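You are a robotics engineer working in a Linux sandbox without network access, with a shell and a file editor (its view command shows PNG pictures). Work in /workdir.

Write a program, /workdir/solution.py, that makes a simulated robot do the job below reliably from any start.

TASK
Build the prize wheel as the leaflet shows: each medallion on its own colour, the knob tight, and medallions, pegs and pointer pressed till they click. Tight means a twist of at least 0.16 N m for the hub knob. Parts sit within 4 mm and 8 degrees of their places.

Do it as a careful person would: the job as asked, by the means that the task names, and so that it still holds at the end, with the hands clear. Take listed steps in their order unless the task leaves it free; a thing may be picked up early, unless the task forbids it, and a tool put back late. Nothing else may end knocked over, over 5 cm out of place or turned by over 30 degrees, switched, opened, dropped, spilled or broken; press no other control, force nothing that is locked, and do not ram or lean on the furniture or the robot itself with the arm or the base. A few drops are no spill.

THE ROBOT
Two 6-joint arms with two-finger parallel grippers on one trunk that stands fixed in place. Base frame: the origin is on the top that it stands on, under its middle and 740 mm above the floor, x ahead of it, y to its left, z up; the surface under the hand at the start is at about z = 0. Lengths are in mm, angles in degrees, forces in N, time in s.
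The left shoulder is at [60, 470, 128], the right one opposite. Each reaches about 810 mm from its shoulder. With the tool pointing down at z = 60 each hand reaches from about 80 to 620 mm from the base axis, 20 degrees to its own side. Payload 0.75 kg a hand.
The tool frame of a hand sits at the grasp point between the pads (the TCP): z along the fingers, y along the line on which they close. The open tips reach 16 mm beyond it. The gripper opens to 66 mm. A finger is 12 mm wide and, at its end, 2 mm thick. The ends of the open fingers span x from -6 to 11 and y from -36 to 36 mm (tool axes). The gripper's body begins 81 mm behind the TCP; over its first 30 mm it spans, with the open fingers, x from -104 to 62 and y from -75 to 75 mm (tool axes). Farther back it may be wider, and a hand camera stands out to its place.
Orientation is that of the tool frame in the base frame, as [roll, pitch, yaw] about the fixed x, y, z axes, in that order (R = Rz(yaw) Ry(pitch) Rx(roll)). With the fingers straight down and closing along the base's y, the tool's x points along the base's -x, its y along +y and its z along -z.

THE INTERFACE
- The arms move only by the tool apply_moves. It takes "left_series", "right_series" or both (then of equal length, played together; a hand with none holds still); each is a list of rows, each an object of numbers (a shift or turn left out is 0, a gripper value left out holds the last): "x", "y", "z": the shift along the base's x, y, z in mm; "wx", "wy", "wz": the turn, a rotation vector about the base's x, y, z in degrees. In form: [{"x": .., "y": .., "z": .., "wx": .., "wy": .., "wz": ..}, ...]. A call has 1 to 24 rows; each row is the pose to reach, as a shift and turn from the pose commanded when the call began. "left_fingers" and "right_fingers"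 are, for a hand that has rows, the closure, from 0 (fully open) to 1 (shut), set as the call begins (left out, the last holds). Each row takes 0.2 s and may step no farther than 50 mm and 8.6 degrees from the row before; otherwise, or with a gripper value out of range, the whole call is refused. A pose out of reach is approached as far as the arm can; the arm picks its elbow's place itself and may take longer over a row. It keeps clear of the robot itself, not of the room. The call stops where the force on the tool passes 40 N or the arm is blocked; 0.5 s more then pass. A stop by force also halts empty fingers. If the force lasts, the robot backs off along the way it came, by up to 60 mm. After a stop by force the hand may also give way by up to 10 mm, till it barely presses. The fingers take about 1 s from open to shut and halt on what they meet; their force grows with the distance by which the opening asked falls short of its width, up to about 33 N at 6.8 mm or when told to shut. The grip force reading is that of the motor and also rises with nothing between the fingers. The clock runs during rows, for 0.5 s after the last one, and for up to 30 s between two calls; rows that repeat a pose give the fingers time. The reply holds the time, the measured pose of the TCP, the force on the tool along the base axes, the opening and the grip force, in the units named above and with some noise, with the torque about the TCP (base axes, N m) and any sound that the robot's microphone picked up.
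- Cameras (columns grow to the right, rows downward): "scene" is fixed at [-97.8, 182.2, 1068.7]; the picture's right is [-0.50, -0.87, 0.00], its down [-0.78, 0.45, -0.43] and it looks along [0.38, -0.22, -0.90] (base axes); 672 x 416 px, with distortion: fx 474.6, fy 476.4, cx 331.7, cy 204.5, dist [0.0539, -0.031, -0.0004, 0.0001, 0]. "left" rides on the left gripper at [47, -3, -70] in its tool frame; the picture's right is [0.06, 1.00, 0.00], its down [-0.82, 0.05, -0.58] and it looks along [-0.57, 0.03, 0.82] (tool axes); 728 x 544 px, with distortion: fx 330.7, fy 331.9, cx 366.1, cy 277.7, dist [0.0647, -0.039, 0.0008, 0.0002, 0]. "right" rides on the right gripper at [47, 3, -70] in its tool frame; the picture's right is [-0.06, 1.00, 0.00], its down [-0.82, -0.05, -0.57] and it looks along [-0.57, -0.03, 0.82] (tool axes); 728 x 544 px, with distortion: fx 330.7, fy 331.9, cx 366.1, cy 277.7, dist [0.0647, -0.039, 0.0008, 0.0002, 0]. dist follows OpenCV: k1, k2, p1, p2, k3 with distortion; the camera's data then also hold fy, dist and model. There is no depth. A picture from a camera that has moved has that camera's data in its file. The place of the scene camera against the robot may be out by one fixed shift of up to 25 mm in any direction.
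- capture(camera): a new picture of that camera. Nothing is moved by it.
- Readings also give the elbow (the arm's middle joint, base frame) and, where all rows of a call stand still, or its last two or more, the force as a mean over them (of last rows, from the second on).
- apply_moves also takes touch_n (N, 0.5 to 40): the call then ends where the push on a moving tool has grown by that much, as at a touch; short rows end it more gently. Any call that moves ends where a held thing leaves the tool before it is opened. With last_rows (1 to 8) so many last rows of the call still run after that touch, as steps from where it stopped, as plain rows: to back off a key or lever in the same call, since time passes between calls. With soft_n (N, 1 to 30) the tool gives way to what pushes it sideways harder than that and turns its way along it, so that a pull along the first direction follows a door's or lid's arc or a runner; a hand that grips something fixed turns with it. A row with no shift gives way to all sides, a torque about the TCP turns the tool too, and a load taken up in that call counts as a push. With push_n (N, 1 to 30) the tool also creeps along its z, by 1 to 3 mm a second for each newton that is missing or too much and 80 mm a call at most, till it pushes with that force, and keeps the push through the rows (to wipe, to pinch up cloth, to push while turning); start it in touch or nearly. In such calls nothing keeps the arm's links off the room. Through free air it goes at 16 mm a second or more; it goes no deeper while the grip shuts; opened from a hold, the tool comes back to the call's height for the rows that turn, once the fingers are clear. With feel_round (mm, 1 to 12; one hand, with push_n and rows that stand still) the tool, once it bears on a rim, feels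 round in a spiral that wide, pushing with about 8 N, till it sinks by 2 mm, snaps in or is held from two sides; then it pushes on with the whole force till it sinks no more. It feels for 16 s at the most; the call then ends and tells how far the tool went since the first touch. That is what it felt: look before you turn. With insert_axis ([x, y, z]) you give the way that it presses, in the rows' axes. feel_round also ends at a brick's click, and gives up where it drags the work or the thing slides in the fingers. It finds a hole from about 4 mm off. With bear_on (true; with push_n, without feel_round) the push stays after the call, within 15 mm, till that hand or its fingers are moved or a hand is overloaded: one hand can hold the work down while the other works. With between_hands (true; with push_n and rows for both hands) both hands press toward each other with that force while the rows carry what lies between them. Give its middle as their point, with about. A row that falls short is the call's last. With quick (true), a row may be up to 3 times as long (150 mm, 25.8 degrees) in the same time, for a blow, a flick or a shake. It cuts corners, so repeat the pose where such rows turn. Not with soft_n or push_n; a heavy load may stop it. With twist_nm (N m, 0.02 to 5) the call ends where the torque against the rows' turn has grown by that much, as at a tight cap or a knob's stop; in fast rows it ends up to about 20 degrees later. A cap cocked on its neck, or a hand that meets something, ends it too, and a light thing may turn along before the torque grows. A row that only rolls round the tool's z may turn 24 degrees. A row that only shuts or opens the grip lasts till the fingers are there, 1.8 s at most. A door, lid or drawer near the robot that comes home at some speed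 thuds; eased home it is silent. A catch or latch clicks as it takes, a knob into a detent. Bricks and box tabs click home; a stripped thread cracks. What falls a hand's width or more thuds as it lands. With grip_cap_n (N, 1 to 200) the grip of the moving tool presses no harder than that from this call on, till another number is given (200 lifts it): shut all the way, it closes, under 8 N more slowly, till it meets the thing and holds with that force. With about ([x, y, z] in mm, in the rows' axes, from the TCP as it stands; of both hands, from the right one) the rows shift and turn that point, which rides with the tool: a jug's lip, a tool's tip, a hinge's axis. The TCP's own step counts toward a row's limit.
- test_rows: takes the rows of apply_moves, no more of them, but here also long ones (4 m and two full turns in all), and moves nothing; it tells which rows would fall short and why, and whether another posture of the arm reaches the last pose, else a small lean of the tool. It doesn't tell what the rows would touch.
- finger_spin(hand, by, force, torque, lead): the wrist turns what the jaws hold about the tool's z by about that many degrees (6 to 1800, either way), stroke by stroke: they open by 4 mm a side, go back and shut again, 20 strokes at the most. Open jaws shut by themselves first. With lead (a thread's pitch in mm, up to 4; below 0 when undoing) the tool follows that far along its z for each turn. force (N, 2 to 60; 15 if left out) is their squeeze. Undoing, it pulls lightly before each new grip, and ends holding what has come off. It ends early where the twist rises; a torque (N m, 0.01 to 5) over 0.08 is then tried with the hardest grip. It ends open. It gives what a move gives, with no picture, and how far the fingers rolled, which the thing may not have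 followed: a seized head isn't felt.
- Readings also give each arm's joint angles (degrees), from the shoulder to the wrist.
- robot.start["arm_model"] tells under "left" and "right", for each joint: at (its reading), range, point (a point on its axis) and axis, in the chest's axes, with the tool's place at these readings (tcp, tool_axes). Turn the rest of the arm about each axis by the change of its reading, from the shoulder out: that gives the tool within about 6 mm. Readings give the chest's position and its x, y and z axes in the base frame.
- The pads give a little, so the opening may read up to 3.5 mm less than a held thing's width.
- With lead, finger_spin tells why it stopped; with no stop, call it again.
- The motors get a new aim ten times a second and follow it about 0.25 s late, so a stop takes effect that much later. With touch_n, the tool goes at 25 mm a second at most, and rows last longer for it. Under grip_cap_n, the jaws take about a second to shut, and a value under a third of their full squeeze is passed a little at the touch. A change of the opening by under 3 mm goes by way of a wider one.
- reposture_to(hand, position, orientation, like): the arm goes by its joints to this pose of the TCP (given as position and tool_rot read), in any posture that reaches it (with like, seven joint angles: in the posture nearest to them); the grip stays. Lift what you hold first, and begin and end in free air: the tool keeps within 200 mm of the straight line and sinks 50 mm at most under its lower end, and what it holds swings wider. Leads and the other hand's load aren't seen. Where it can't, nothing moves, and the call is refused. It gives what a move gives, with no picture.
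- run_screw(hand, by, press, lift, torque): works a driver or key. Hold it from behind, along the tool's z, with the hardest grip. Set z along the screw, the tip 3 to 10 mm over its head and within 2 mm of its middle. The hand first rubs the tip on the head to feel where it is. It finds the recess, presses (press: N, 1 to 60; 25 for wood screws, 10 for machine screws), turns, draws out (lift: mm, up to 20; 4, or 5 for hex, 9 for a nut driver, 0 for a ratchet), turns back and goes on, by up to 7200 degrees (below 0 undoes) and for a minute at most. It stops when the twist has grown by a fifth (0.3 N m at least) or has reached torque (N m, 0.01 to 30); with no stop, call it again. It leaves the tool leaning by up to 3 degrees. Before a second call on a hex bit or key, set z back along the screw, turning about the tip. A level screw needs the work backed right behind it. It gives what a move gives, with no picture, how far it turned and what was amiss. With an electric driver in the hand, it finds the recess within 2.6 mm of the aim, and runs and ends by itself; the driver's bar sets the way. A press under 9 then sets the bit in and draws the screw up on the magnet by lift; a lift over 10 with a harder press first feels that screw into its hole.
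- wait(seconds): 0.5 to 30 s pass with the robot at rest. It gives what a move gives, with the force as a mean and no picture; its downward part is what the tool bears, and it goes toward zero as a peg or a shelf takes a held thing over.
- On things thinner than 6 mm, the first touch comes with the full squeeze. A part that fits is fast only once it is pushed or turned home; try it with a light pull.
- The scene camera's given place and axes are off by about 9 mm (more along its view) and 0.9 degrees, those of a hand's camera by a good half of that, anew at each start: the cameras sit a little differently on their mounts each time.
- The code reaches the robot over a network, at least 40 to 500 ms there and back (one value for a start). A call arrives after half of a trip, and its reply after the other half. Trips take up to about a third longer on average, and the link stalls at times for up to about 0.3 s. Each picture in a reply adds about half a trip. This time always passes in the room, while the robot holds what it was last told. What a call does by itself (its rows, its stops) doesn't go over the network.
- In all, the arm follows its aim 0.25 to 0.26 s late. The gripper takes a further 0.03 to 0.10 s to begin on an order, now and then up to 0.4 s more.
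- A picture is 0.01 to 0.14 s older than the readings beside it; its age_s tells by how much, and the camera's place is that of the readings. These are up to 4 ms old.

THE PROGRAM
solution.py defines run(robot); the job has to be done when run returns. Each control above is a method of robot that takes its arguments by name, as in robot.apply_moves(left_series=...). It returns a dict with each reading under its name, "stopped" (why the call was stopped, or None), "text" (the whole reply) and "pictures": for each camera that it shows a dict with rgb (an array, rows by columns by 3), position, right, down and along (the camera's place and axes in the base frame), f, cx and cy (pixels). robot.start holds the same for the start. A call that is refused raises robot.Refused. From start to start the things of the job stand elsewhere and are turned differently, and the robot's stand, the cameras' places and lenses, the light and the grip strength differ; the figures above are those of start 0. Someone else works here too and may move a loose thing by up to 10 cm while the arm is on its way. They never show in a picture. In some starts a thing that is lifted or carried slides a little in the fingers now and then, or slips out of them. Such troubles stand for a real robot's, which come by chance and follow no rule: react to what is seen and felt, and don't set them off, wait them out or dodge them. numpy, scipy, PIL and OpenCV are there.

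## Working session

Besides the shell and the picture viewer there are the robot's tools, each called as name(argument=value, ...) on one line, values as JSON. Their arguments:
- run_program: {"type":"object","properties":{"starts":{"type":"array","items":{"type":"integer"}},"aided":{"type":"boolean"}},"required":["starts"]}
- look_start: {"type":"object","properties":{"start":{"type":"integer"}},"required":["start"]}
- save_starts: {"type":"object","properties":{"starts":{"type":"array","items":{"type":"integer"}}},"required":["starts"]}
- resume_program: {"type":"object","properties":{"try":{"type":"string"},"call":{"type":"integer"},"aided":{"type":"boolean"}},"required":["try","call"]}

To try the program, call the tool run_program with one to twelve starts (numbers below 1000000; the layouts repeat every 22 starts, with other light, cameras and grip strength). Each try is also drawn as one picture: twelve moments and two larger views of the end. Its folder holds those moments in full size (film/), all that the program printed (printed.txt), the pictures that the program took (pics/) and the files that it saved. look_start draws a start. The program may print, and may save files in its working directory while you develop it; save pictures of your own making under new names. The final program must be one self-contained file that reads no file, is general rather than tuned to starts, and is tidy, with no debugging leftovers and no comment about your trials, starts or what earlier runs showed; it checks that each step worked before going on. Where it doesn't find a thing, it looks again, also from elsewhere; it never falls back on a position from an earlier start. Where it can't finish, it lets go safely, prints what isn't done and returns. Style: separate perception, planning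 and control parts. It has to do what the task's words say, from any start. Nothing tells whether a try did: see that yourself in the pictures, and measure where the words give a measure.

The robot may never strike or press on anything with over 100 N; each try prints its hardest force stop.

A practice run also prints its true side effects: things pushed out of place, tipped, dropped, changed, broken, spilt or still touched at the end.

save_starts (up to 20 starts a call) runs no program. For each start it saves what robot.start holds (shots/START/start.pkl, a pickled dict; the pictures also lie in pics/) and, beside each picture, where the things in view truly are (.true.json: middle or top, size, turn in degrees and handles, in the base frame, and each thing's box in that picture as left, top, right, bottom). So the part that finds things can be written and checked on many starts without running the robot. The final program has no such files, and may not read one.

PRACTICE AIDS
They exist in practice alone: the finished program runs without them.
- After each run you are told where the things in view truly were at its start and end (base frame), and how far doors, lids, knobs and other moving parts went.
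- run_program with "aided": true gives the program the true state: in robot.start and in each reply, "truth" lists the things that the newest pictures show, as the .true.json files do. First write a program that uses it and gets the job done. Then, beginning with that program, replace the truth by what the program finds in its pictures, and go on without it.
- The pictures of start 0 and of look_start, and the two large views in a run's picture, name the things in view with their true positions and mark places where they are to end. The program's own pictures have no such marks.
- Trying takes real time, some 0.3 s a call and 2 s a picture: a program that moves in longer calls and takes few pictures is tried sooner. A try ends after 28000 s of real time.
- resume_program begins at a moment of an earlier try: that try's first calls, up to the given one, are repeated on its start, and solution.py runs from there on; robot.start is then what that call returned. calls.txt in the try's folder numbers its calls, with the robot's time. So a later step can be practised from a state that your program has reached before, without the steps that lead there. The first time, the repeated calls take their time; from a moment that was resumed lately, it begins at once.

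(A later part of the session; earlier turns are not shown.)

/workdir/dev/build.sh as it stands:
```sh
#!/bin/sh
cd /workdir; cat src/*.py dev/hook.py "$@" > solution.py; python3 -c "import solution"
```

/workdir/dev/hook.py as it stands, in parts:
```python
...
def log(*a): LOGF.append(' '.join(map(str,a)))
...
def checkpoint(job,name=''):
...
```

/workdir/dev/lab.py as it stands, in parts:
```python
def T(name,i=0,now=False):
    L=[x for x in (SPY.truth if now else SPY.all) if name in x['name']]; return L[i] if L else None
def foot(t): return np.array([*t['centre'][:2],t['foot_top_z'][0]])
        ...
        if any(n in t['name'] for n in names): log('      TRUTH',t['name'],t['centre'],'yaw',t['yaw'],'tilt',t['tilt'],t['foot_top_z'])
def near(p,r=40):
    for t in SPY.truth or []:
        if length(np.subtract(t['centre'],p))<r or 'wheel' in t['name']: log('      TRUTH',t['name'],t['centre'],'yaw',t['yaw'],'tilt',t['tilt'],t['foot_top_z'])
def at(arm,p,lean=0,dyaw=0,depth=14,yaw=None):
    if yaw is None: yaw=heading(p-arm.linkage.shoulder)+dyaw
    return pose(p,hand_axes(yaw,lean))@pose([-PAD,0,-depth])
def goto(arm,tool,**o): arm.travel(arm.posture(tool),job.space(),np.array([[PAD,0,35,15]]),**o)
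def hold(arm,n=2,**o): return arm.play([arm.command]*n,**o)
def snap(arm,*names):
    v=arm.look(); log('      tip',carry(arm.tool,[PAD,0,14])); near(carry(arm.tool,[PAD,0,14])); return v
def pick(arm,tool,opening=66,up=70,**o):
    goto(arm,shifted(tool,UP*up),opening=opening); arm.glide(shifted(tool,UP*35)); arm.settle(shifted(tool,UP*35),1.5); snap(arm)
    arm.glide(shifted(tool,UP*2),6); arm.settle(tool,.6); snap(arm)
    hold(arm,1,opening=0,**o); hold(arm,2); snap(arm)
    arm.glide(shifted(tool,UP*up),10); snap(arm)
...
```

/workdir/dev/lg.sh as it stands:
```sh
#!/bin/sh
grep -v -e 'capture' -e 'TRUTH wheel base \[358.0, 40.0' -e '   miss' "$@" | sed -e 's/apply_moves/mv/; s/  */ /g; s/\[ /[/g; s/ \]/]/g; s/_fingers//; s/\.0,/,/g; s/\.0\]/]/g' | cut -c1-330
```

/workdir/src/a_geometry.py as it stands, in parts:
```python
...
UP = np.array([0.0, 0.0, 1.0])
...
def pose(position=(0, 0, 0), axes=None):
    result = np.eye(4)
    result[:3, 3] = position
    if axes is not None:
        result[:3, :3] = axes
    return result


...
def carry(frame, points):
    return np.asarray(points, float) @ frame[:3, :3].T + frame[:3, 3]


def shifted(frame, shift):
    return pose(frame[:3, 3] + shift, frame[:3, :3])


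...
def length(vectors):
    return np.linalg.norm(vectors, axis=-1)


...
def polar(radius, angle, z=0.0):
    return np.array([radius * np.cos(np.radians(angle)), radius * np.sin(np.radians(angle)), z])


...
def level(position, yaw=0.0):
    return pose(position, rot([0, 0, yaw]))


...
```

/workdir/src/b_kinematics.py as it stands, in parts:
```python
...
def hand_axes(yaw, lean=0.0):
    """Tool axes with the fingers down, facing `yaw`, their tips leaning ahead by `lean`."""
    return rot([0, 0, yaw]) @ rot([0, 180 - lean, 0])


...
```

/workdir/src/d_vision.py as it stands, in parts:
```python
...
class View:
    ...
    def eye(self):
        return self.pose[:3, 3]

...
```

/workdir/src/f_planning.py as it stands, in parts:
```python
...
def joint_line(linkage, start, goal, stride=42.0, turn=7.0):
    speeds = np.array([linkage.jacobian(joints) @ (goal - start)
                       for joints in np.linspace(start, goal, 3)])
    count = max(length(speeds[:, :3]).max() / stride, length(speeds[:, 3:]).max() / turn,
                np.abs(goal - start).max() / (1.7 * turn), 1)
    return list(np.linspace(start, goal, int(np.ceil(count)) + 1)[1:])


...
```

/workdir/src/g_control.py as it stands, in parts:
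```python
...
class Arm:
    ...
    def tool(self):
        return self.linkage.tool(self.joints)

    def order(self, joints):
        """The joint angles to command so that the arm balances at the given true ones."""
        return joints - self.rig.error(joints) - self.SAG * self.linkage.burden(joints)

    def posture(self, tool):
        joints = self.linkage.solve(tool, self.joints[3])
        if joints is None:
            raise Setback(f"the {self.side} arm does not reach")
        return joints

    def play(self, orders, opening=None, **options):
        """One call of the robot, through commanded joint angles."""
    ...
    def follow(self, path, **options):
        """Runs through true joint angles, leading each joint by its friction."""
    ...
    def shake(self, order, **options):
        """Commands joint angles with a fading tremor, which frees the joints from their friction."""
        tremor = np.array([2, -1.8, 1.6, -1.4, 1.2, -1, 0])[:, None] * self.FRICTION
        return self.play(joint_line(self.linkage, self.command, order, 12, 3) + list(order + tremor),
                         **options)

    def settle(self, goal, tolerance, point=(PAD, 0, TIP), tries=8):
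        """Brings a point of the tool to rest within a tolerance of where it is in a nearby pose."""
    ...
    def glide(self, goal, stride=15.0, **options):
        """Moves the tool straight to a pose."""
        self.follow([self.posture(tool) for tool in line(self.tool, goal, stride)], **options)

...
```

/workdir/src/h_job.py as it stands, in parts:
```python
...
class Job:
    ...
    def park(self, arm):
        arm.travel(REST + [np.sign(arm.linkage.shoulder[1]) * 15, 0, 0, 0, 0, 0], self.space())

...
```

```bash
cd /workdir && dev/lg.sh runs/013_start0/log.txt | grep -v -e settle -e 'mv [a-z]* 8 {} ' | uniq | head -150
```

```text
 tip [357.24 58.68 81.76]
 TRUTH prize wheel [358, 60, 50] yaw -88.0 tilt 0 [34, 66]
 TRUTH hub knob [358, 60, 86] yaw -44.0 tilt 0 [77, 95]
#208 mv left 15 {'touch_n': 4} t 392.8 [362.2 62.7 96.2] f [-0.1 0.3 -0.2] tq [-0.13 0. 0.] op 30.9 33.0 stopped in row 3 (left hand): the force on the tool changed by as much as was asked; the commanded pose now lies on the row's line, as far along as the tool got ["stopped in row 3 (left hand): the force on the tool changed by
 tip [357.89 57.77 81.58]
 TRUTH prize wheel [358, 60, 50] yaw -88.0 tilt 0 [34, 66]
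 TRUTH hub knob [358, 60, 86] yaw -44.0 tilt 1 [77, 95]
clock: 392.8
left_position: [362.2, 62.7, 96.2]
left_tool_rot: [-177, -1.2, 126.1]
left_wrist_force: [-0.1, 0.3, -0.2]
left_torque: [-0.13, 0, 0]
left_opening: 30.9
left_grip_force: 33.0
left_joint angles: [52.3, 33.6, 0, 65.9, 3, 81.8, -2.1]
left_elbow: [192, 298.9, 345]
right_position: [251.1, -519.2, 259.1]
right_tool_rot: [-180, 1.4, 168.3]
right_wrist_force: [0.6, 0.1, 0.1]
right_torque: [-0.02, -0.04, 0.01]
right_opening: 65.8
right_grip_force: 0.0
right_joint angles: [-14.5, -31.2, 0, 112.9, 0.1, 96.9, -2.8]
right_elbow: [-41, -444.1, 416]
left joints allow a turn about the tool's z of: [170, -170]
chest position: [-0.1, -0.1, 127.9]
chest axes: [[1, 0, 0], [0, 1, 0], [0, 0, 1]]
stopped in row 3 (left hand): the force on the tool changed by as much as was asked; the commanded pose now lies on the row's line, as far along as the tool got
#210 finger_spin left 0 {'hand': 'left', 'by': 90, 'force': 30, 'torque': 0.25, 'lead': 2} t 401.9 [354.9 64.9 93.1] f [2.7 -2.9 -1.3] tq [0.08 0.1 0.04] op 47.5 0.1 ['fingers rolled: 90.0', 'strokes: 2']
 tip [355.82 59.25 78.65]
 TRUTH prize wheel [358, 60, 50] yaw -88.0 tilt 0 [34, 66]
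 TRUTH hub knob [358, 60, 83] yaw -130.0 tilt 0 [74, 92]
#212 finger_spin left 0 {'hand': 'left', 'by': 90, 'force': 30, 'torque': 0.25, 'lead': 2} t 470.8 [355.5 63. 77.6] f [-2.9 5.4 1.8] tq [-0.15 -0.05 0.08] op 65.5 0.1 ['fingers rolled: 63.0', 'strokes: 4']
 tip [355.64 53.49 63.24]
 TRUTH prize wheel [358, 59, 50] yaw -90.0 tilt 0 [34, 66]
 TRUTH hub knob [358, 60, 82] yaw 171.0 tilt 0 [73, 91]
#214 finger_spin left 0 {'hand': 'left', 'by': 90, 'force': 30, 'torque': 0.25, 'lead': 2} t 499.4 [358.4 66.7 78.8] f [1.4 -1.4 1.9] tq [-0.02 0.18 0.15] op 32.5 32.8 the arm has no room for the strokes ['fingers rolled: 3.0', 'strokes: 3', 'stopped: the arm has no room for the strokes']
 tip [358.81 57.18 64.45]
 TRUTH prize wheel [358, 59, 50] yaw -93.0 tilt 0 [34, 66]
 TRUTH hub knob [358, 60, 82] yaw 171.0 tilt 0 [73, 91]
clock: 499.4
left_position: [358.4, 66.7, 78.8]
left_tool_rot: [178.1, 2.1, -47.4]
left_wrist_force: [1.4, -1.4, 1.9]
left_torque: [-0.02, 0.18, 0.15]
left_opening: 32.5
left_grip_force: 32.8
left_joint angles: [52.7, 33.6, 0, 69.2, 2.1, 79, -175.2]
left_elbow: [191.1, 298, 345]
right_position: [250.9, -519.3, 259.4]
right_tool_rot: [180, 1.5, 168.2]
right_wrist_force: [-0.1, 0, -0.3]
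right_torque: [0.02, 0.01, -0.01]
right_opening: 65.8
right_grip_force: 0.1
right_joint angles: [-14.6, -31.2, 0, 112.9, 0.1, 96.9, -2.8]
right_elbow: [-41.1, -443.8, 415]
chest position: [-0.1, -0.1, 127.9]
chest axes: [[1, 0, 0], [0, 1, 0], [0, 0, 1]]
fingers rolled: 3.0
strokes: 3
stopped: the arm has no room for the strokes
#216 finger_spin left 0 {'hand': 'left', 'by': 1080, 'force': 30, 'torque': 0.25, 'lead': 2} t 526.5 [356.9 68.1 78.6] f [-2.2 1.9 -0.2] tq [-0.16 0.05 0.1] op 32.6 33.0 the arm has no room for the strokes ['fingers rolled: 3.0', 'strokes: 3', 'stopped: the arm has no room for the strokes']
 tip [357.18 58.85 64.28]
 TRUTH prize wheel [358, 59, 50] yaw -93.0 tilt 0 [34, 66]
 TRUTH hub knob [358, 60, 82] yaw 171.0 tilt 0 [73, 91]
#218 finger_spin left 0 {'hand': 'left', 'by': 1080, 'force': 30, 'torque': 0.25, 'lead': 2} t 553.7 [357.4 68.2 78.1] f [4.3 -4.5 1.9] tq [0.07 0.15 0.07] op 32.5 33.2 the arm has no room for the strokes ['fingers rolled: 3.0', 'strokes: 3', 'stopped: the arm has no room for the strokes']
 tip [357.9 58.77 64.13]
 TRUTH prize wheel [358, 60, 50] yaw -93.0 tilt 0 [34, 66]
 TRUTH hub knob [358, 60, 82] yaw 171.0 tilt 0 [73, 91]
CHECKPOINT 219 knob on
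#220 mv left 1 {'left': 1.0} t 555.2 [357.4 68.2 78.1] f [2.7 -3.4 1.5] tq [0.03 0.13 0.06] op 32.5 32.8 
#221 mv left 3 {} t 556.7 [357. 67.9 78.2] f [0.4 0.9 -0.3] tq [-0.19 0.03 0.06] op 32.5 33.4 ['left hand out of reach, approached as far as the arm can: row 3 (row 3: joint 6 at its end (1 is at the shoulder); short by 3.0 mm and 2.0 degrees)']
 tip [357.63 58.55 64.15]
 TRUTH prize wheel [358, 60, 50] yaw -94.0 tilt 1 [33, 68]
 TRUTH hub knob [358, 60, 82] yaw 171.0 tilt 0 [73, 91]
#223 mv left 3 {} t 558.7 [356.7 67.8 78.3] f [1.6 0.9 0.8] tq [-0.22 0.07 -0.04] op 32.5 33.1 
 tip [357.44 58.25 64.41]
 TRUTH prize wheel [358, 60, 51] yaw -94.0 tilt 1 [32, 69]
 TRUTH hub knob [358, 60, 82] yaw 171.0 tilt 0 [73, 91]
#225 mv left 3 {} t 560.6 [356.7 67.8 78.4] f [6. -4.3 3.3] tq [0.01 0.31 -0.05] op 32.5 32.7 
 tip [357.43 58.37 64.84]
 TRUTH prize wheel [358, 60, 51] yaw -95.0 tilt 2 [31, 70]
 TRUTH hub knob [358, 60, 82] yaw 171.0 tilt 0 [73, 91]
#227 mv left 3 {} t 562.6 [356.5 67.7 78.4] f [1.1 3.3 0.2] tq [-0.39 0.29 -0.08] op 32.5 33.2 
 tip [357.3 58.29 64.93]
 TRUTH prize wheel [358, 60, 51] yaw -95.0 tilt 2 [31, 71]
 TRUTH hub knob [358, 60, 82] yaw 171.0 tilt 0 [73, 91]
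#229 mv left 1 {'left': 0.0} t 564.8 [345.4 59.4 77.6] f [4.5 -7.9 1.5] tq [0.04 0.15 -0.01] op 65.5 0.1 
#230 mv left 5 {} t 566.5 [333.6 52.5 116.4] f [-1.4 2.1 -5.6] tq [-0.05 -0.11 0.02] op 65.5 0.0 ['left hand out of reach, approached as far as the arm can: row 4 (row 4: joint 6 at its end (1 is at the shoulder); short by 14.0 mm and 1.0 degrees)']
Traceback (most recent call last):
 File "solution.py", line 1063, in run
 main(job)
 ~~~~^^^^^
 File "solution.py", line 1107, in main
 hold(L,1,opening=66); L.glide(shifted(L.tool,UP*70)); snap(L); job.park(L)
 ~~~~~~~^^^^^^^^^^^^^^^^^^^^^^^
 File "solution.py", line 923, in glide
 self.follow([self.posture(tool) for tool in line(self.tool, goal, stride)], **options)
 ~~~~~~~~~~~^^^^^^^^^^^^^^^^^^^^^^^^^^^^^^^^^^^^^^^^^^^^^^^^^^^^^^^^^^^^^^^^^^^^^^^^^^^
 File "solution.py", line 889, in follow
 raise Setback(f"the {self.side} arm was held up ({reply['stopped']})")
<run_path>.Setback: the left arm was held up (None)
```

```bash
cd /workdir && cat > dev/x4.py <<'E'
RESUME=('012_start0',199)
def main(job):
    R,L=job.right,job.left
    g=shifted(L.tool,[1,-2,0]); L.settle(g,.7); snap(L)
    J=np.eye(6)
    L.play([L.command+J[1]*.3*i for i in range(1,6)]); snap(L)
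    for k in range(3):
        while L.readings[5]<140:
            r=L.play([L.command+J[5]*5*i for i in range(1,7)],twist_nm=.25); snap(L)
            if r['stopped']: break
        if r['stopped']: break
        hold(L,1,opening=45); L.shake(L.order(L.posture(shifted(L.tool,[0,0,0]))))
        q=L.posture(shifted(g,-UP*4)); q[5]=-100; L.follow(joint_line(L.linkage,L.joints,q)); L.settle(L.linkage.tool(q),1); hold(L,1,opening=0); snap(L)
    for i in range(8): L.play([L.command+J[5]*2]*3); snap(L)
    checkpoint(job,'knob on')
    L.shake(L.order(L.joints))
    hold(L,1,opening=66); L.glide(shifted(L.tool,UP*40)); snap(L); job.park(L)
    checkpoint(job,'knob done')
E
dev/build.sh dev/lab.py dev/x4.py
```

```text
(no output)
```

resume_program(try="012_start0", call=199, aided=true)

```text
start 0: the program ran to its end; ended at 518 s after 90 calls; force stops 0; side effects: none; picture: runs/014_start0/film.png
truly, at the start (base frame, mm): wheel base middle [358.0, 40.0, 45.0], turned -90.0 degrees; nylon bearing middle [386.0, -299.0, 10.0], turned 112.0 degrees; prize wheel middle [373.0, 316.0, 20.0], turned -60.0 degrees; long spacer middle [495.0, 57.0, 29.0], turned -103.0 degrees; red medallion middle [165.0, -375.0, 11.0], turned -103.0 degrees; yellow medallion middle [366.0, -188.0, 15.0], turned -4.0 degrees; green medallion middle [407.0, -472.0, 11.0], turned 142.0 degrees; blue medallion middle [275.0, -468.0, 11.0], turned 102.0 degrees; white medallion middle [347.0, -471.0, 11.0], turned -126.0 degrees; hub knob middle [156.0, -165.0, 9.0], turned -68.0 degrees; black medallion middle [190.0, -267.0, 11.0], turned 89.0 degrees; brass peg middle [500.0, 141.0, 15.0], turned -75.0 degrees; brass peg middle [189.0, -424.0, 15.0],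 turned -10.0 degrees; brass peg middle [152.0, -117.0, 15.0], turned 141.0 degrees; brass peg middle [448.0, -316.0, 19.0], turned 136.0 degrees; brass peg middle [516.0, -355.0, 15.0], turned -59.0 degrees
truly, at the end (base frame, mm): wheel base middle [361.0, 37.0, 45.0], turned -90.0 degrees; prize wheel middle [361.0, 57.0, 50.0], turned -89.0 degrees; long spacer middle [495.0, 57.0, 29.0], turned -103.0 degrees; red medallion middle [165.0, -375.0, 11.0], turned -103.0 degrees; yellow medallion middle [366.0, -188.0, 15.0], turned -4.0 degrees; green medallion middle [407.0, -472.0, 11.0], turned 142.0 degrees; blue medallion middle [275.0, -468.0, 11.0], turned 102.0 degrees; white medallion middle [347.0, -471.0, 11.0], turned -126.0 degrees; hub knob middle [361.0, 57.0, 81.0], turned 40.0 degrees; black medallion middle [190.0, -267.0, 11.0], turned 89.0 degrees; brass peg middle [500.0, 141.0, 15.0], turned -75.0 degrees; brass peg middle [189.0, -424.0, 15.0], turned -10.0 degrees; brass peg middle [152.0, -117.0, 15.0], turned 141.0 degrees; brass peg middle [448.0, -316.0, 19.0], turned 136.0 degrees; brass peg middle [516.0, -355.0, 15.0], turned -59.0 degrees; brass peg middle [332.0, -425.0, 15.0], turned 98.0 degrees
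calls 289 real 175 robot 174
```

```bash
cd /workdir && dev/lg.sh runs/014_start0/log.txt | grep -v -e settle -e 'mv [a-z]* 8 {} ' -e 'wheel \[358, 60, 50\] yaw -88.0 tilt 0' | uniq | head -150
```

```text
 tip [357.94 58.43 82.12]
 TRUTH hub knob [358, 60, 86] yaw -44.0 tilt 1 [77, 96]
#202 mv left 5 {} t 378.3 [361.6 63.1 93.] f [-7.7 9.5 0.3] tq [-0.24 0.02 -0.05] op 30.8 32.5 
 tip [357.64 58.45 78.64]
 TRUTH hub knob [358, 60, 83] yaw -42.0 tilt 0 [74, 92]
#204 mv left 6 {'twist_nm': 0.25} t 381.6 [359.1 61.3 93.] f [-3.9 3.7 5.5] tq [-0.09 -0.18 0.18] op 30.5 33.0 
 tip [356.97 57.64 78.41]
 TRUTH hub knob [358, 60, 83] yaw -70.0 tilt 0 [74, 92]
#206 mv left 6 {'twist_nm': 0.25} t 384.2 [356.2 61.5 92.7] f [-10.3 11.1 0.7] tq [-0.2 -0.42 0.2] op 30.7 32.9 
 tip [355.32 57.48 78.19]
 TRUTH hub knob [358, 60, 83] yaw -99.0 tilt 0 [74, 92]
#208 mv left 6 {'twist_nm': 0.25} t 386.8 [353.8 63. 92.7] f [-3.7 2.7 9.1] tq [-0.37 -0.37 0.28] op 30.7 32.8 
 tip [354.42 58.08 78.02]
 TRUTH prize wheel [358, 59, 50] yaw -88.0 tilt 0 [34, 66]
 TRUTH hub knob [358, 60, 83] yaw -129.0 tilt 0 [74, 92]
#210 mv left 6 {'twist_nm': 0.25} t 389.6 [354.3 64.5 92.4] f [-7.2 8.9 7.3] tq [-0.48 -0.25 0.24] op 30.7 33.1 
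 tip [355.51 58.31 77.98]
 TRUTH wheel base [360, 38, 45] yaw -90.0 tilt 0 [0, 91]
 TRUTH prize wheel [360, 58, 50] yaw -88.0 tilt 0 [34, 66]
 TRUTH hub knob [360, 58, 83] yaw -159.0 tilt 0 [73, 92]
#212 mv left 6 {'twist_nm': 0.25} t 392.1 [355.8 66.8 92.4] f [-12. 14.7 5.2] tq [-0.19 -0.13 0.2] op 30.5 33.1 
 tip [356.94 58.7 77.64]
 TRUTH wheel base [361, 37, 45] yaw -90.0 tilt 0 [0, 91]
 TRUTH prize wheel [361, 57, 50] yaw -89.0 tilt 0 [34, 66]
 TRUTH hub knob [361, 57, 82] yaw 171.0 tilt 0 [73, 91]
#214 mv left 1 {'left': 0.32} t 393.9 [359.1 62.8 90.3] f [-7.5 8.3 0.2] tq [0.09 0.1 0.05] op 45.5 0.0 
#216 mv left 24 {} t 402.1 [360.9 63.8 93.7] f [4.3 -5.9 -2.] tq [0.07 -0.02 -0.14] op 45.5 0.1 
#217 mv left 12 {} t 405.4 [362.1 62.8 94.] f [9.4 -12.2 0.4] tq [0.12 0.01 -0.13] op 45.5 0.0 
#220 mv left 1 {'left': 1.0} t 411.8 [360.3 64.1 92.9] f [2.8 -2.7 -0.5] tq [0.19 0.01 0.01] op 31.4 32.4 
 tip [356.07 54.63 78.58]
 TRUTH wheel base [361, 37, 45] yaw -90.0 tilt 0 [0, 91]
 TRUTH prize wheel [360, 57, 50] yaw -89.0 tilt 0 [34, 66]
 TRUTH hub knob [361, 57, 82] yaw 171.0 tilt 0 [73, 91]
#222 mv left 6 {'twist_nm': 0.25} t 415.1 [360. 64.4 92.9] f [-7.5 9.5 0.4] tq [-0.2 -0.18 0.16] op 31.4 33.4 
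 tip [354.88 56.44 78.64]
 TRUTH wheel base [361, 37, 45] yaw -90.0 tilt 0 [0, 91]
 TRUTH prize wheel [360, 57, 50] yaw -89.0 tilt 0 [34, 66]
 TRUTH hub knob [361, 57, 82] yaw 141.0 tilt 0 [73, 91]
#224 mv left 6 {'twist_nm': 0.25} t 417.8 [360.2 64.9 92.8] f [0.8 -0.9 0.4] tq [-0.08 -0.01 0.17] op 31.4 33.1 
 tip [354.95 58.59 78.41]
 TRUTH wheel base [361, 37, 45] yaw -90.0 tilt 0 [0, 91]
 TRUTH prize wheel [360, 57, 50] yaw -89.0 tilt 0 [34, 66]
 TRUTH hub knob [361, 57, 82] yaw 112.0 tilt 0 [73, 91]
#226 mv left 6 {'twist_nm': 0.25} t 420.3 [360.4 65.3 92.6] f [-2.3 1.7 -0.5] tq [-0.08 -0.01 0.16] op 31.4 33.4 
 tip [356.1 60.5 78.53]
 TRUTH wheel base [361, 37, 45] yaw -90.0 tilt 0 [0, 91]
 TRUTH prize wheel [360, 57, 50] yaw -89.0 tilt 0 [34, 66]
 TRUTH hub knob [361, 57, 82] yaw 82.0 tilt 0 [73, 91]
#228 mv left 6 {'twist_nm': 0.25} t 422.9 [360.7 65.6 92.7] f [0.6 -1. 0.9] tq [0.27 -0.08 0.14] op 31.4 32.5 
 tip [358.08 61.53 78.23]
 TRUTH wheel base [361, 37, 45] yaw -90.0 tilt 0 [0, 91]
 TRUTH prize wheel [360, 57, 50] yaw -89.0 tilt 0 [34, 66]
 TRUTH hub knob [361, 57, 82] yaw 52.0 tilt 0 [73, 91]
#230 mv left 6 {'twist_nm': 0.25} t 425.4 [361.2 65.7 92.7] f [-0.5 0.5 0.6] tq [0.17 -0.15 0.18] op 31.2 33.4 
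 tip [360.2 61.62 78.24]
 TRUTH wheel base [361, 37, 45] yaw -90.0 tilt 0 [0, 91]
 TRUTH prize wheel [360, 57, 50] yaw -89.0 tilt 0 [34, 66]
 TRUTH hub knob [361, 57, 82] yaw 22.0 tilt 0 [73, 91]
#232 mv left 6 {'twist_nm': 0.25} t 428.0 [361.7 65.4 92.5] f [3. -3.5 -0.3] tq [0. -0.17 0.2] op 31.2 32.7 
 tip [362.24 60.43 78.25]
 TRUTH wheel base [361, 37, 45] yaw -90.0 tilt 0 [0, 91]
 TRUTH prize wheel [360, 57, 50] yaw -89.0 tilt 0 [34, 66]
 TRUTH hub knob [361, 57, 82] yaw -8.0 tilt 0 [73, 91]
#234 mv left 6 {'twist_nm': 0.25} t 430.6 [361.9 65. 92.5] f [-1.9 3.2 -0.6] tq [0.01 -0.08 0.16] op 31.2 32.9 
 tip [363.37 58.66 78.12]
 TRUTH wheel base [361, 37, 45] yaw -90.0 tilt 0 [0, 91]
 TRUTH prize wheel [360, 57, 50] yaw -89.0 tilt 0 [34, 66]
 TRUTH hub knob [361, 57, 82] yaw -38.0 tilt 0 [73, 91]
#236 mv left 6 {'twist_nm': 0.25} t 433.2 [362.1 64.4 92.2] f [0.9 -1.4 -0.5] tq [0.3 0.06 0.12] op 31.2 32.8 
 tip [363.18 56.49 78.]
 TRUTH wheel base [361, 37, 45] yaw -90.0 tilt 0 [0, 91]
 TRUTH prize wheel [360, 57, 50] yaw -89.0 tilt 0 [34, 66]
 TRUTH hub knob [361, 57, 82] yaw -68.0 tilt 0 [73, 91]
#238 mv left 1 {'left': 0.32} t 435.0 [362.2 64. 92.2] f [4.5 -5.7 0.4] tq [0.15 0.06 0.14] op 45.2 0.1 
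#240 mv left 24 {} t 443.1 [359.4 63.5 93.3] f [4.9 -5.8 -1.5] tq [-0.07 -0.13 -0.11] op 45.2 0.0 
#241 mv left 11 {} t 446.2 [359.8 62.1 93.3] f [9.5 -12.4 0.4] tq [0.09 0.04 -0.16] op 45.2 0.0 
#244 mv left 1 {'left': 1.0} t 452.5 [360.3 63.8 93.6] f [4.2 -5.8 1.3] tq [0.05 0.12 -0.03] op 31.1 32.3 
 tip [355.97 54.4 79.24]
 TRUTH wheel base [361, 37, 45] yaw -90.0 tilt 0 [0, 91]
 TRUTH prize wheel [360, 57, 50] yaw -89.0 tilt 0 [34, 66]
 TRUTH hub knob [361, 57, 82] yaw -68.0 tilt 0 [73, 91]
#246 mv left 6 {'twist_nm': 0.25} t 456.4 [359.8 64.2 93.5] f [-2. 2. 0.1] tq [-0.08 -0.16 0.15] op 30.9 33.1 
 tip [354.58 56.11 79.03]
 TRUTH wheel base [361, 37, 45] yaw -90.0 tilt 0 [0, 91]
 TRUTH prize wheel [360, 57, 50] yaw -89.0 tilt 0 [34, 66]
 TRUTH hub knob [361, 57, 82] yaw -96.0 tilt 0 [72, 91]
#248 mv left 6 {'twist_nm': 0.25} t 458.9 [359.7 65. 93.3] f [2.8 -3.9 3.3] tq [-0.01 0.07 0.18] op 30.9 33.2 
 tip [354.55 58.8 78.95]
 TRUTH wheel base [361, 37, 45] yaw -90.0 tilt 0 [0, 91]
 TRUTH prize wheel [360, 57, 50] yaw -89.0 tilt 0 [34, 66]
 TRUTH hub knob [361, 57, 81] yaw -126.0 tilt 0 [72, 90]
#250 mv left 6 {'twist_nm': 0.25} t 461.5 [360. 65.6 93.] f [1.1 -1.5 1.3] tq [0.13 0.14 0.16] op 30.9 33.3 
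 tip [355.78 60.88 78.82]
 TRUTH wheel base [361, 37, 45] yaw -90.0 tilt 0 [0, 91]
 TRUTH prize wheel [360, 57, 50] yaw -89.0 tilt 0 [34, 66]
 TRUTH hub knob [361, 57, 81] yaw -156.0 tilt 0 [72, 90]
#252 mv left 6 {'twist_nm': 0.25} t 464.1 [360.7 66. 92.9] f [1.1 -4.1 2.1] tq [0.34 0. 0.13] op 30.9 32.6 
 tip [357.9 61.99 78.54]
 TRUTH wheel base [361, 37, 45] yaw -90.0 tilt 0 [0, 91]
 TRUTH prize wheel [360, 57, 50] yaw -89.0 tilt 0 [34, 66]
 TRUTH hub knob [361, 57, 81] yaw 174.0 tilt 0 [72, 90]
#254 mv left 6 {'twist_nm': 0.25} t 466.6 [361.3 66.1 92.8] f [7.3 -9.2 4.5] tq [0.32 0.04 0.14] op 30.9 33.0 
 tip [360.47 62.02 78.48]
 TRUTH wheel base [361, 37, 45] yaw -90.0 tilt 0 [0, 91]
 TRUTH prize wheel [360, 57, 50] yaw -89.0 tilt 0 [34, 66]
 TRUTH hub knob [361, 57, 81] yaw 144.0 tilt 0 [72, 90]
#256 mv left 6 {'twist_nm': 0.25} t 469.2 [362.1 65.7 92.8] f [0.3 0.3 -0.1] tq [0.07 0. 0.17] op 30.9 32.8 
 tip [362.49 60.83 78.25]
 TRUTH wheel base [361, 37, 45] yaw -90.0 tilt 0 [0, 91]
 TRUTH prize wheel [361, 57, 50] yaw -89.0 tilt 0 [34, 66]
 TRUTH hub knob [361, 57, 81] yaw 115.0 tilt 0 [72, 90]
#258 mv left 6 {'twist_nm': 0.25} t 471.8 [362.2 65.2 92.8] f [1. 0.4 0.5] tq [0.24 0.12 0.15] op 30.9 32.8 
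 tip [363.57 58.76 78.21]
 TRUTH wheel base [361, 37, 45] yaw -90.0 tilt 0 [0, 91]
 TRUTH prize wheel [360, 57, 50] yaw -89.0 tilt 0 [34, 66]
 TRUTH hub knob [361, 57, 81] yaw 85.0 tilt 0 [72, 90]
#260 mv left 6 {'twist_nm': 0.25} t 474.3 [362.4 64.6 92.4] f [-2.6 3.5 0.2] tq [0.12 -0.15 0.13] op 30.9 33.3 
 tip [363.79 56.39 78.39]
 TRUTH wheel base [361, 37, 45] yaw -90.0 tilt 0 [0, 91]
 TRUTH prize wheel [360, 57, 50] yaw -89.0 tilt 0 [34, 66]
 TRUTH hub knob [361, 57, 81] yaw 55.0 tilt 0 [72, 90]
#262 mv left 1 {'left': 0.32} t 476.0 [361.7 64.3 92.8] f [-3.6 3. -1.1] tq [-0.04 -0.11 0.06] op 44.9 0.0 
#264 mv left 24 {} t 484.1 [361.4 64.5 93.2] f [-8.1 11.3 -3.1] tq [-0.08 -0.14 -0.15] op 44.9 0.1 
#265 mv left 11 {} t 487.3 [360.6 63.6 94.2] f [-7.5 10.7 -0.5] tq [-0.04 -0.13 -0.11] op 44.9 0.0 
#267 mv left 1 {'left': 1.0} t 491.0 [360.2 63.8 93.5] f [0.5 0.8 -0.1] tq [-0.03 0.05 0.02] op 30.8 33.4 
 tip [356.04 54.46 79.12]
 TRUTH wheel base [361, 37, 45] yaw -90.0 tilt 0 [0, 91]
 TRUTH prize wheel [361, 57, 50] yaw -89.0 tilt 0 [34, 66]
 TRUTH hub knob [361, 57, 81] yaw 55.0 tilt 0 [72, 90]
#269 mv left 3 {} t 492.9 [360.2 63.8 93.4] f [4.4 -7.5 4.3] tq [0.27 0.09 0.12] op 30.8 32.8 
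 tip [356.07 54.43 79.14]
 TRUTH wheel base [361, 37, 45] yaw -90.0 tilt 0 [0, 91]
 TRUTH prize wheel [361, 57, 50] yaw -89.0 tilt 0 [34, 66]
 TRUTH hub knob [361, 57, 81] yaw 54.0 tilt 0 [72, 90]
#271 mv left 3 {} t 494.9 [360.1 63.8 93.4] f [5.8 -7.3 3.5] tq [0.31 0.16 0.12] op 30.8 33.1 
 tip [355.85 54.45 78.99]
 TRUTH wheel base [361, 37, 45] yaw -90.0 tilt 0 [0, 91]
 TRUTH prize wheel [361, 57, 50] yaw -89.0 tilt 0 [34, 66]
 TRUTH hub knob [361, 57, 81] yaw 52.0 tilt 0 [72, 90]
#273 mv left 3 {} t 496.9 [360.1 63.9 93.4] f [1.7 -2.4 0.3] tq [0.12 0.31 0.15] op 30.8 33.0 
 tip [355.74 54.57 78.88]
 TRUTH wheel base [361, 37, 45] yaw -90.0 tilt 0 [0, 91]
 TRUTH prize wheel [361, 57, 50] yaw -89.0 tilt 0 [34, 66]
 TRUTH hub knob [361, 57, 81] yaw 50.0 tilt 0 [72, 90]
#275 mv left 3 {} t 498.9 [360. 63.9 93.4] f [4.8 -6.4 2.1] tq [0.32 0.16 0.13] op 30.8 33.1 
 tip [355.62 54.66 79.1]
 TRUTH wheel base [361, 37, 45] yaw -90.0 tilt 0 [0, 91]
 TRUTH prize wheel [361, 57, 50] yaw -89.0 tilt 0 [34, 66]
 TRUTH hub knob [361, 57, 81] yaw 48.0 tilt 0 [72, 90]
#277 mv left 3 {} t 501.0 [360. 63.9 93.4] f [3.8 -4.6 2.3] tq [0.31 0.15 0.14] op 30.7 33.3 
```

```bash
cd /workdir && grep CHECK runs/014_start0/log.txt; python3 - <<'E'
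s=open('/workdir/dev/lab.py').read()
s=s.replace('''def near(p,r=40):
    for t in SPY.truth or []:
        if length(np.subtract(t['centre'],p))<r or 'wheel' in t['name']: log('      TRUTH',t['name'],t['centre'],'yaw',t['yaw'],'tilt',t['tilt'],t['foot_top_z'])''','''SEEN=[]
def near(p,r=40):
    key=lambda t:(t['name'].split()[-1],np.array(t['centre']).astype(int).tolist(),'yaw',int(t['yaw']),'tilt',t['tilt'],np.array(t['foot_top_z']).astype(int).tolist())
    if not SEEN: SEEN.extend(map(key,SPY.all))
    for t in SPY.truth or []:
        if key(t) not in SEEN: SEEN.append(key(t)); log('      T',*key(t))''')
open('/workdir/dev/lab.py','w').write(s)
E
cat > dev/x4.py <<'E'
RESUME=('014_start0',284)
def main(job):
    R,L=job.right,job.left
    J=np.eye(6); q0=L.posture(pose([360,58,78.5+14],hand_axes(-50)))
    for k in range(7):
        hold(L,1,opening=45)
        q=L.posture(pose([360,58,77.5+14-k*.9],hand_axes(-50))); q[5]=-150; L.follow(joint_line(L.linkage,L.joints,q)); L.settle(L.linkage.tool(q),1); hold(L,1,opening=0); snap(L)
        while L.readings[5]<140:
            r=L.play([L.command+J[5]*5*i for i in range(1,21)],twist_nm=.2); snap(L)
            if r['stopped']: break
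        if r['stopped']: break
    for i in range(10): L.play([L.command+J[5]*2]*3); snap(L)
    checkpoint(job,'knob on')
    L.shake(L.order(L.joints))
    hold(L,1,opening=66); L.glide(shifted(L.tool,UP*40)); snap(L); job.park(L)
    checkpoint(job,'knob done')
E
dev/build.sh dev/lab.py dev/x4.py
```

```text
CHECKPOINT 284 knob on
CHECKPOINT 289 knob done
```

resume_program(try="014_start0", call=284, aided=true)

```text
start 0: the program ran to its end; ended at 700 s after 84 calls; force stops 0; side effects: none; picture: runs/015_start0/film.png
truly, at the start (base frame, mm): wheel base middle [358.0, 40.0, 45.0], turned -90.0 degrees; nylon bearing middle [386.0, -299.0, 10.0], turned 112.0 degrees; prize wheel middle [373.0, 316.0, 20.0], turned -60.0 degrees; long spacer middle [495.0, 57.0, 29.0], turned -103.0 degrees; red medallion middle [165.0, -375.0, 11.0], turned -103.0 degrees; yellow medallion middle [366.0, -188.0, 15.0], turned -4.0 degrees; green medallion middle [407.0, -472.0, 11.0], turned 142.0 degrees; blue medallion middle [275.0, -468.0, 11.0], turned 102.0 degrees; white medallion middle [347.0, -471.0, 11.0], turned -126.0 degrees; hub knob middle [156.0, -165.0, 9.0], turned -68.0 degrees; black medallion middle [190.0, -267.0, 11.0], turned 89.0 degrees; brass peg middle [500.0, 141.0, 15.0], turned -75.0 degrees; brass peg middle [189.0, -424.0, 15.0], turned -10.0 degrees; brass peg middle [152.0, -117.0, 15.0], turned 141.0 degrees; brass peg middle [448.0, -316.0, 19.0], turned 136.0 degrees; brass peg middle [516.0, -355.0, 15.0], turned -59.0 degrees
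truly, at the end (base frame, mm): wheel base middle [361.0, 37.0, 45.0], turned -90.0 degrees; prize wheel middle [361.0, 57.0, 50.0], turned -89.0 degrees; long spacer middle [495.0, 57.0, 29.0], turned -103.0 degrees; red medallion middle [165.0, -375.0, 11.0], turned -103.0 degrees; yellow medallion middle [366.0, -188.0, 15.0], turned -4.0 degrees; green medallion middle [407.0, -472.0, 11.0], turned 142.0 degrees; blue medallion middle [275.0, -468.0, 11.0], turned 102.0 degrees; white medallion middle [347.0, -471.0, 11.0], turned -126.0 degrees; hub knob middle [361.0, 57.0, 76.0], turned -144.0 degrees; black medallion middle [190.0, -267.0, 11.0], turned 89.0 degrees; brass peg middle [500.0, 141.0, 15.0], turned -75.0 degrees; brass peg middle [189.0, -424.0, 15.0], turned -10.0 degrees; brass peg middle [152.0, -117.0, 15.0], turned 141.0 degrees; brass peg middle [448.0, -316.0, 19.0], turned 136.0 degrees; brass peg middle [516.0, -355.0, 15.0], turned -59.0 degrees; brass peg middle [332.0, -425.0, 15.0], turned 98.0 degrees
calls 368 real 352 robot 203
```

```bash
cd /workdir && dev/lg.sh runs/015_start0/log.txt | grep -v -e settle -e 'mv [a-z]* \(8\|9\|1.\|2.\) {} ' -e tip | cut -c1-170| head -150
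```

```text
#285 mv left 1 {'left': 0.32} t 508.7 [359.4 63.4 93.5] f [-4.5 4.7 -1.6] tq [-0.06 -0.11 0.12] op 44.7 0.0 
#290 mv left 1 {'left': 1.0} t 520.4 [361.2 64.4 91.3] f [3.5 -5. -0.5] tq [0.04 0.31 -0.07] op 31.2 33.2 
 T base [361, 37, 45] yaw -90 tilt 0 [0, 91]
 T wheel [361, 57, 50] yaw -89 tilt 0 [34, 66]
 T knob [361, 57, 81] yaw 42 tilt 0 [72, 90]
 T peg [332, -425, 15] yaw 98 tilt 0 [0, 30]
#292 mv left 20 {'twist_nm': 0.2} t 526.5 [360.7 64.7 91.] f [0.2 0.1 0.2] tq [0.02 -0.07 0.2] op 31.2 33.4 
 T knob [361, 57, 80] yaw -57 tilt 0 [71, 89]
#294 mv left 20 {'twist_nm': 0.2} t 531.9 [361.1 65.1 90.6] f [-2.2 2.3 0.1] tq [0.15 0.01 0.13] op 31.2 33.6 
 T knob [361, 57, 80] yaw -157 tilt 0 [71, 89]
#296 mv left 20 {'twist_nm': 0.2} t 537.4 [361.3 64.5 90.4] f [-1.6 2.6 0.2] tq [0.19 -0.07 0.11] op 31.2 32.6 
 T knob [361, 57, 80] yaw 103 tilt 0 [71, 89]
 T pointer [509, -274, 10] yaw 30 tilt 0 [0, 19]
#298 mv left 1 {'left': 0.32} t 539.1 [361.5 64.2 90.5] f [3.7 -4.7 -1.] tq [0.14 0.04 0.15] op 45.2 0.0 
#303 mv left 1 {'left': 1.0} t 555.9 [360.9 66.3 90.9] f [2.6 -2.1 0.7] tq [0.2 0.11 0.] op 31.1 33.0 
#305 mv left 20 {'twist_nm': 0.2} t 562.1 [362.7 64.7 90.5] f [-2.6 3.8 0.5] tq [0.03 0.08 0.15] op 31.1 32.7 
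 T knob [361, 57, 79] yaw 4 tilt 0 [70, 88]
#307 mv left 20 {'twist_nm': 0.2} t 567.5 [360.7 63.4 90.3] f [-0.7 -0.3 0.] tq [-0.16 -0.07 0.16] op 31.1 32.8 
 T knob [361, 57, 79] yaw -96 tilt 0 [70, 88]
#309 mv left 20 {'twist_nm': 0.2} t 573.0 [359.7 65.3 90.1] f [-4.9 5.4 0.8] tq [-0.07 -0.11 0.14] op 31.1 33.1 
 T knob [361, 57, 79] yaw 164 tilt 0 [70, 88]
#311 mv left 1 {'left': 0.32} t 574.8 [360.8 65.7 90.] f [1. -0.7 -1.] tq [0.08 0.11 -0.01] op 45.1 0.1 
#315 mv left 1 {'left': 1.0} t 589.4 [361.1 65. 89.6] f [-3.8 4.1 0.] tq [-0.24 0.07 -0.07] op 31.1 33.0 
#317 mv left 20 {'twist_nm': 0.2} t 597.0 [361.2 64.9 89.2] f [4.7 -5.8 0.1] tq [0.2 0.1 0.14] op 31.1 33.5 
 T knob [361, 57, 78] yaw 65 tilt 0 [69, 87]
#319 mv left 20 {'twist_nm': 0.2} t 602.4 [361. 64.8 89.1] f [3.6 -3.8 -0.8] tq [0.04 0.34 0.15] op 31.1 33.3 
 T knob [361, 57, 78] yaw -35 tilt 0 [69, 87]
#321 mv left 20 {'twist_nm': 0.2} t 607.8 [361. 64.9 88.8] f [-5.6 6.1 0.3] tq [-0.16 -0.08 0.17] op 30.9 33.0 
 T knob [361, 57, 78] yaw -135 tilt 0 [69, 87]
#323 mv left 1 {'left': 0.32} t 609.6 [360.6 65.9 88.8] f [-6.7 7.4 -3.3] tq [-0.12 -0.04 0.13] op 44.9 0.1 
#327 mv left 1 {'left': 1.0} t 623.9 [361.1 65.1 88.9] f [8.5 -10.7 4.3] tq [0.23 0.14 0.04] op 30.9 33.1 
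#329 mv left 20 {'twist_nm': 0.2} t 631.6 [361.5 64.8 88.6] f [1. -2.8 0.6] tq [0.07 0.01 0.14] op 30.9 33.1 
 T knob [361, 57, 77] yaw 126 tilt 0 [68, 86]
#331 mv left 20 {'twist_nm': 0.2} t 637.0 [361. 64.6 88.] f [-4.9 4.7 -0.4] tq [-0.13 0.1 0.18] op 30.9 32.8 
 T knob [361, 57, 77] yaw 26 tilt 0 [68, 86]
#333 mv left 20 {'twist_nm': 0.2} t 642.4 [360.8 65.1 87.7] f [-2.4 1.4 0.4] tq [0.02 -0.12 0.16] op 30.9 33.0 
 T knob [361, 57, 77] yaw -73 tilt 0 [68, 86]
#335 mv left 1 {'left': 0.32} t 644.2 [360.2 66.1 88.7] f [-5.8 7.9 -3.4] tq [-0.11 -0.02 0.13] op 44.9 0.1 
#340 mv left 1 {'left': 1.0} t 660.9 [361.2 63.9 89.9] f [5.8 -8.5 3.6] tq [0.32 0.04 0.01] op 30.7 32.5 
 T knob [361, 57, 77] yaw -71 tilt 0 [68, 86]
#342 mv left 20 {'twist_nm': 0.2} t 668.3 [360.1 64.3 89.6] f [1.7 -1.9 0.4] tq [0.04 0.15 -0.39] op 30.5 33.1 stopped in row 15 (left hand): the torque grew by the amoun
 T knob [361, 57, 76] yaw -136 tilt 0 [67, 85]
#344 mv left 3 {} t 670.3 [360.1 64.3 89.6] f [-0.3 -1.1 0.7] tq [0.02 0.05 0.41] op 30.5 33.8 
#346 mv left 3 {} t 672.4 [360.1 64.3 89.6] f [-1. -0.7 0.1] tq [0.02 -0.01 0.41] op 30.5 32.2 
 T knob [361, 57, 76] yaw -138 tilt 0 [67, 85]
#348 mv left 3 {} t 674.4 [360.1 64.4 89.6] f [-1.5 0.6 -0.3] tq [-0.05 -0.02 0.43] op 30.5 33.0 
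 T knob [361, 57, 76] yaw -140 tilt 0 [67, 85]
#350 mv left 3 {} t 676.5 [360.1 64.4 89.6] f [-2.5 2.9 0.5] tq [-0.13 -0.09 0.45] op 30.5 33.4 
 T knob [361, 57, 76] yaw -142 tilt 0 [67, 85]
#352 mv left 3 {} t 678.7 [360.1 64.4 89.6] f [-1.8 2.8 0.3] tq [-0.15 -0.07 0.45] op 30.5 33.1 
 T knob [361, 57, 76] yaw -144 tilt 0 [67, 85]
#354 mv left 3 {} t 680.7 [360.2 64.4 89.6] f [-3. 2.5 -0.1] tq [-0.1 -0.09 0.55] op 30.5 33.2 
#356 mv left 3 {} t 682.7 [360.2 64.4 89.6] f [-2.3 0.2 0.3] tq [-0.02 -0.09 0.66] op 30.7 33.1 
#358 mv left 3 {} t 684.6 [360. 64.4 89.6] f [-3.4 1.4 -0.4] tq [-0.18 -0.13 0.58] op 30.8 33.1 
#360 mv left 3 {} t 686.5 [359.6 64.3 89.6] f [-3.3 2.8 -0.3] tq [-0.22 -0.15 0.56] op 30.9 32.8 
#362 mv left 3 {} t 688.6 [359.1 64.3 89.6] f [2.7 -5.5 5.1] tq [0.1 0.14 0.54] op 30.9 33.4 
CHECKPOINT 363 knob on
#365 mv left 1 {'left': 0.0} t 693.0 [359.1 64.4 89.6] f [0.2 -0.3 -0.2] tq [-0.01 0.11 0.] op 65.9 0.1 
#366 mv left 3 {} t 694.5 [358.6 65.7 125.2] f [-1.5 0.8 -5.6] tq [-0.08 -0.08 -0.11] op 65.9 0.0 
CHECKPOINT 368 knob done
```

```bash
cd /workdir && grep '^#342' runs/015_start0/log.txt; grep -i -e sound -e click -e crack -e thud runs/01[1-5]_start0/log.txt | head; cat > dev/x4.py <<'E'
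RESUME=('015_start0',368)
def main(job):
    R,L=job.right,job.left; J=np.eye(6)
    W=level([361,57,34],-89)
    def wheel():
        t=T('prize',now=True); return level(foot(t)*[1,1,0]+UP*34,t['yaw'])
    p=foot(T('red med')); pick(R,at(R,p+UP*13,15))
    s=carry(W,polar(55,0,16)); g=at(R,s+UP*(13+3),15); goto(R,shifted(g,UP*40)); R.settle(shifted(g,UP*40),1); snap(R); R.settle(g,.4); snap(R)
    checkpoint(job,'med hover')
    R.play([R.command+J[1]*.5])
    for i in range(14):
        r=R.play([R.command+J[1]*.4]*3); snap(R)
        if r['stopped']: break
    checkpoint(job,'med pressed')
    R.shake(R.order(R.joints)); hold(R,1,opening=42); snap(R); R.glide(shifted(g,UP*60)); snap(R)
    W=wheel()
    checkpoint(job,'med done')
    p=foot(T('peg',1)); pick(R,at(R,p+UP*15,15),opening=40)
    s=carry(W,polar(82,-30,18)); g=at(R,s+UP*(15+3),15); goto(R,shifted(g,UP*40)); R.settle(shifted(g,UP*40),1); snap(R); R.settle(shifted(g,UP*15),1); snap(R); R.settle(g,.4); snap(R)
    checkpoint(job,'peg hover')
E
dev/build.sh dev/lab.py dev/x4.py
```

```text
#342 apply_moves left 20 {'twist_nm': 0.2} t 668.3 [360.1  64.3  89.6] f [ 1.7 -1.9  0.4] tq [ 0.04  0.15 -0.39] op 30.5 33.1 stopped in row 15 (left hand): the torque grew by the amount asked; the commanded pose is now the measured one ['stopped in row 15 (left hand): the torque grew by the amount asked; the commanded pose is now the measured one']
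```

resume_program(try="015_start0", call=368, aided=true)

```text
start 0: the program ran to its end; ended at 852 s after 104 calls; force stops 0; side effects: none; picture: runs/016_start0/film.png
truly, at the start (base frame, mm): wheel base middle [358.0, 40.0, 45.0], turned -90.0 degrees; nylon bearing middle [386.0, -299.0, 10.0], turned 112.0 degrees; prize wheel middle [373.0, 316.0, 20.0], turned -60.0 degrees; long spacer middle [495.0, 57.0, 29.0], turned -103.0 degrees; red medallion middle [165.0, -375.0, 11.0], turned -103.0 degrees; yellow medallion middle [366.0, -188.0, 15.0], turned -4.0 degrees; green medallion middle [407.0, -472.0, 11.0], turned 142.0 degrees; blue medallion middle [275.0, -468.0, 11.0], turned 102.0 degrees; white medallion middle [347.0, -471.0, 11.0], turned -126.0 degrees; hub knob middle [156.0, -165.0, 9.0], turned -68.0 degrees; black medallion middle [190.0, -267.0, 11.0], turned 89.0 degrees; brass peg middle [500.0, 141.0, 15.0], turned -75.0 degrees; brass peg middle [189.0, -424.0, 15.0], turned -10.0 degrees; brass peg middle [152.0, -117.0, 15.0], turned 141.0 degrees; brass peg middle [448.0, -316.0, 19.0], turned 136.0 degrees; brass peg middle [516.0, -355.0, 15.0], turned -59.0 degrees
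truly, at the end (base frame, mm): wheel base middle [355.0, 30.0, 45.0], turned -92.0 degrees; prize wheel middle [356.0, 50.0, 50.0], turned -86.0 degrees; long spacer middle [495.0, 57.0, 29.0], turned -103.0 degrees; red medallion middle [165.0, -375.0, 11.0], turned -103.0 degrees; yellow medallion middle [366.0, -188.0, 15.0], turned -4.0 degrees; green medallion middle [407.0, -472.0, 11.0], turned 142.0 degrees; blue medallion middle [275.0, -468.0, 11.0], turned 102.0 degrees; hub knob middle [356.0, 50.0, 76.0], turned -146.0 degrees; black medallion middle [190.0, -267.0, 11.0], turned 89.0 degrees; brass peg middle [500.0, 141.0, 15.0], turned -75.0 degrees; brass peg middle [189.0, -424.0, 15.0], turned -10.0 degrees; brass peg middle [152.0, -117.0, 15.0], turned 141.0 degrees; brass peg middle [448.0, -316.0, 19.0], turned 136.0 degrees; brass peg middle [516.0, -355.0, 15.0], turned -59.0 degrees; red pointer middle [509.0, -274.0, 10.0], turned 30.0 degrees; fittings tray middle [363.0, -260.0, 7.0], turned -90.0 degrees
calls 472 real 290 robot 104
```

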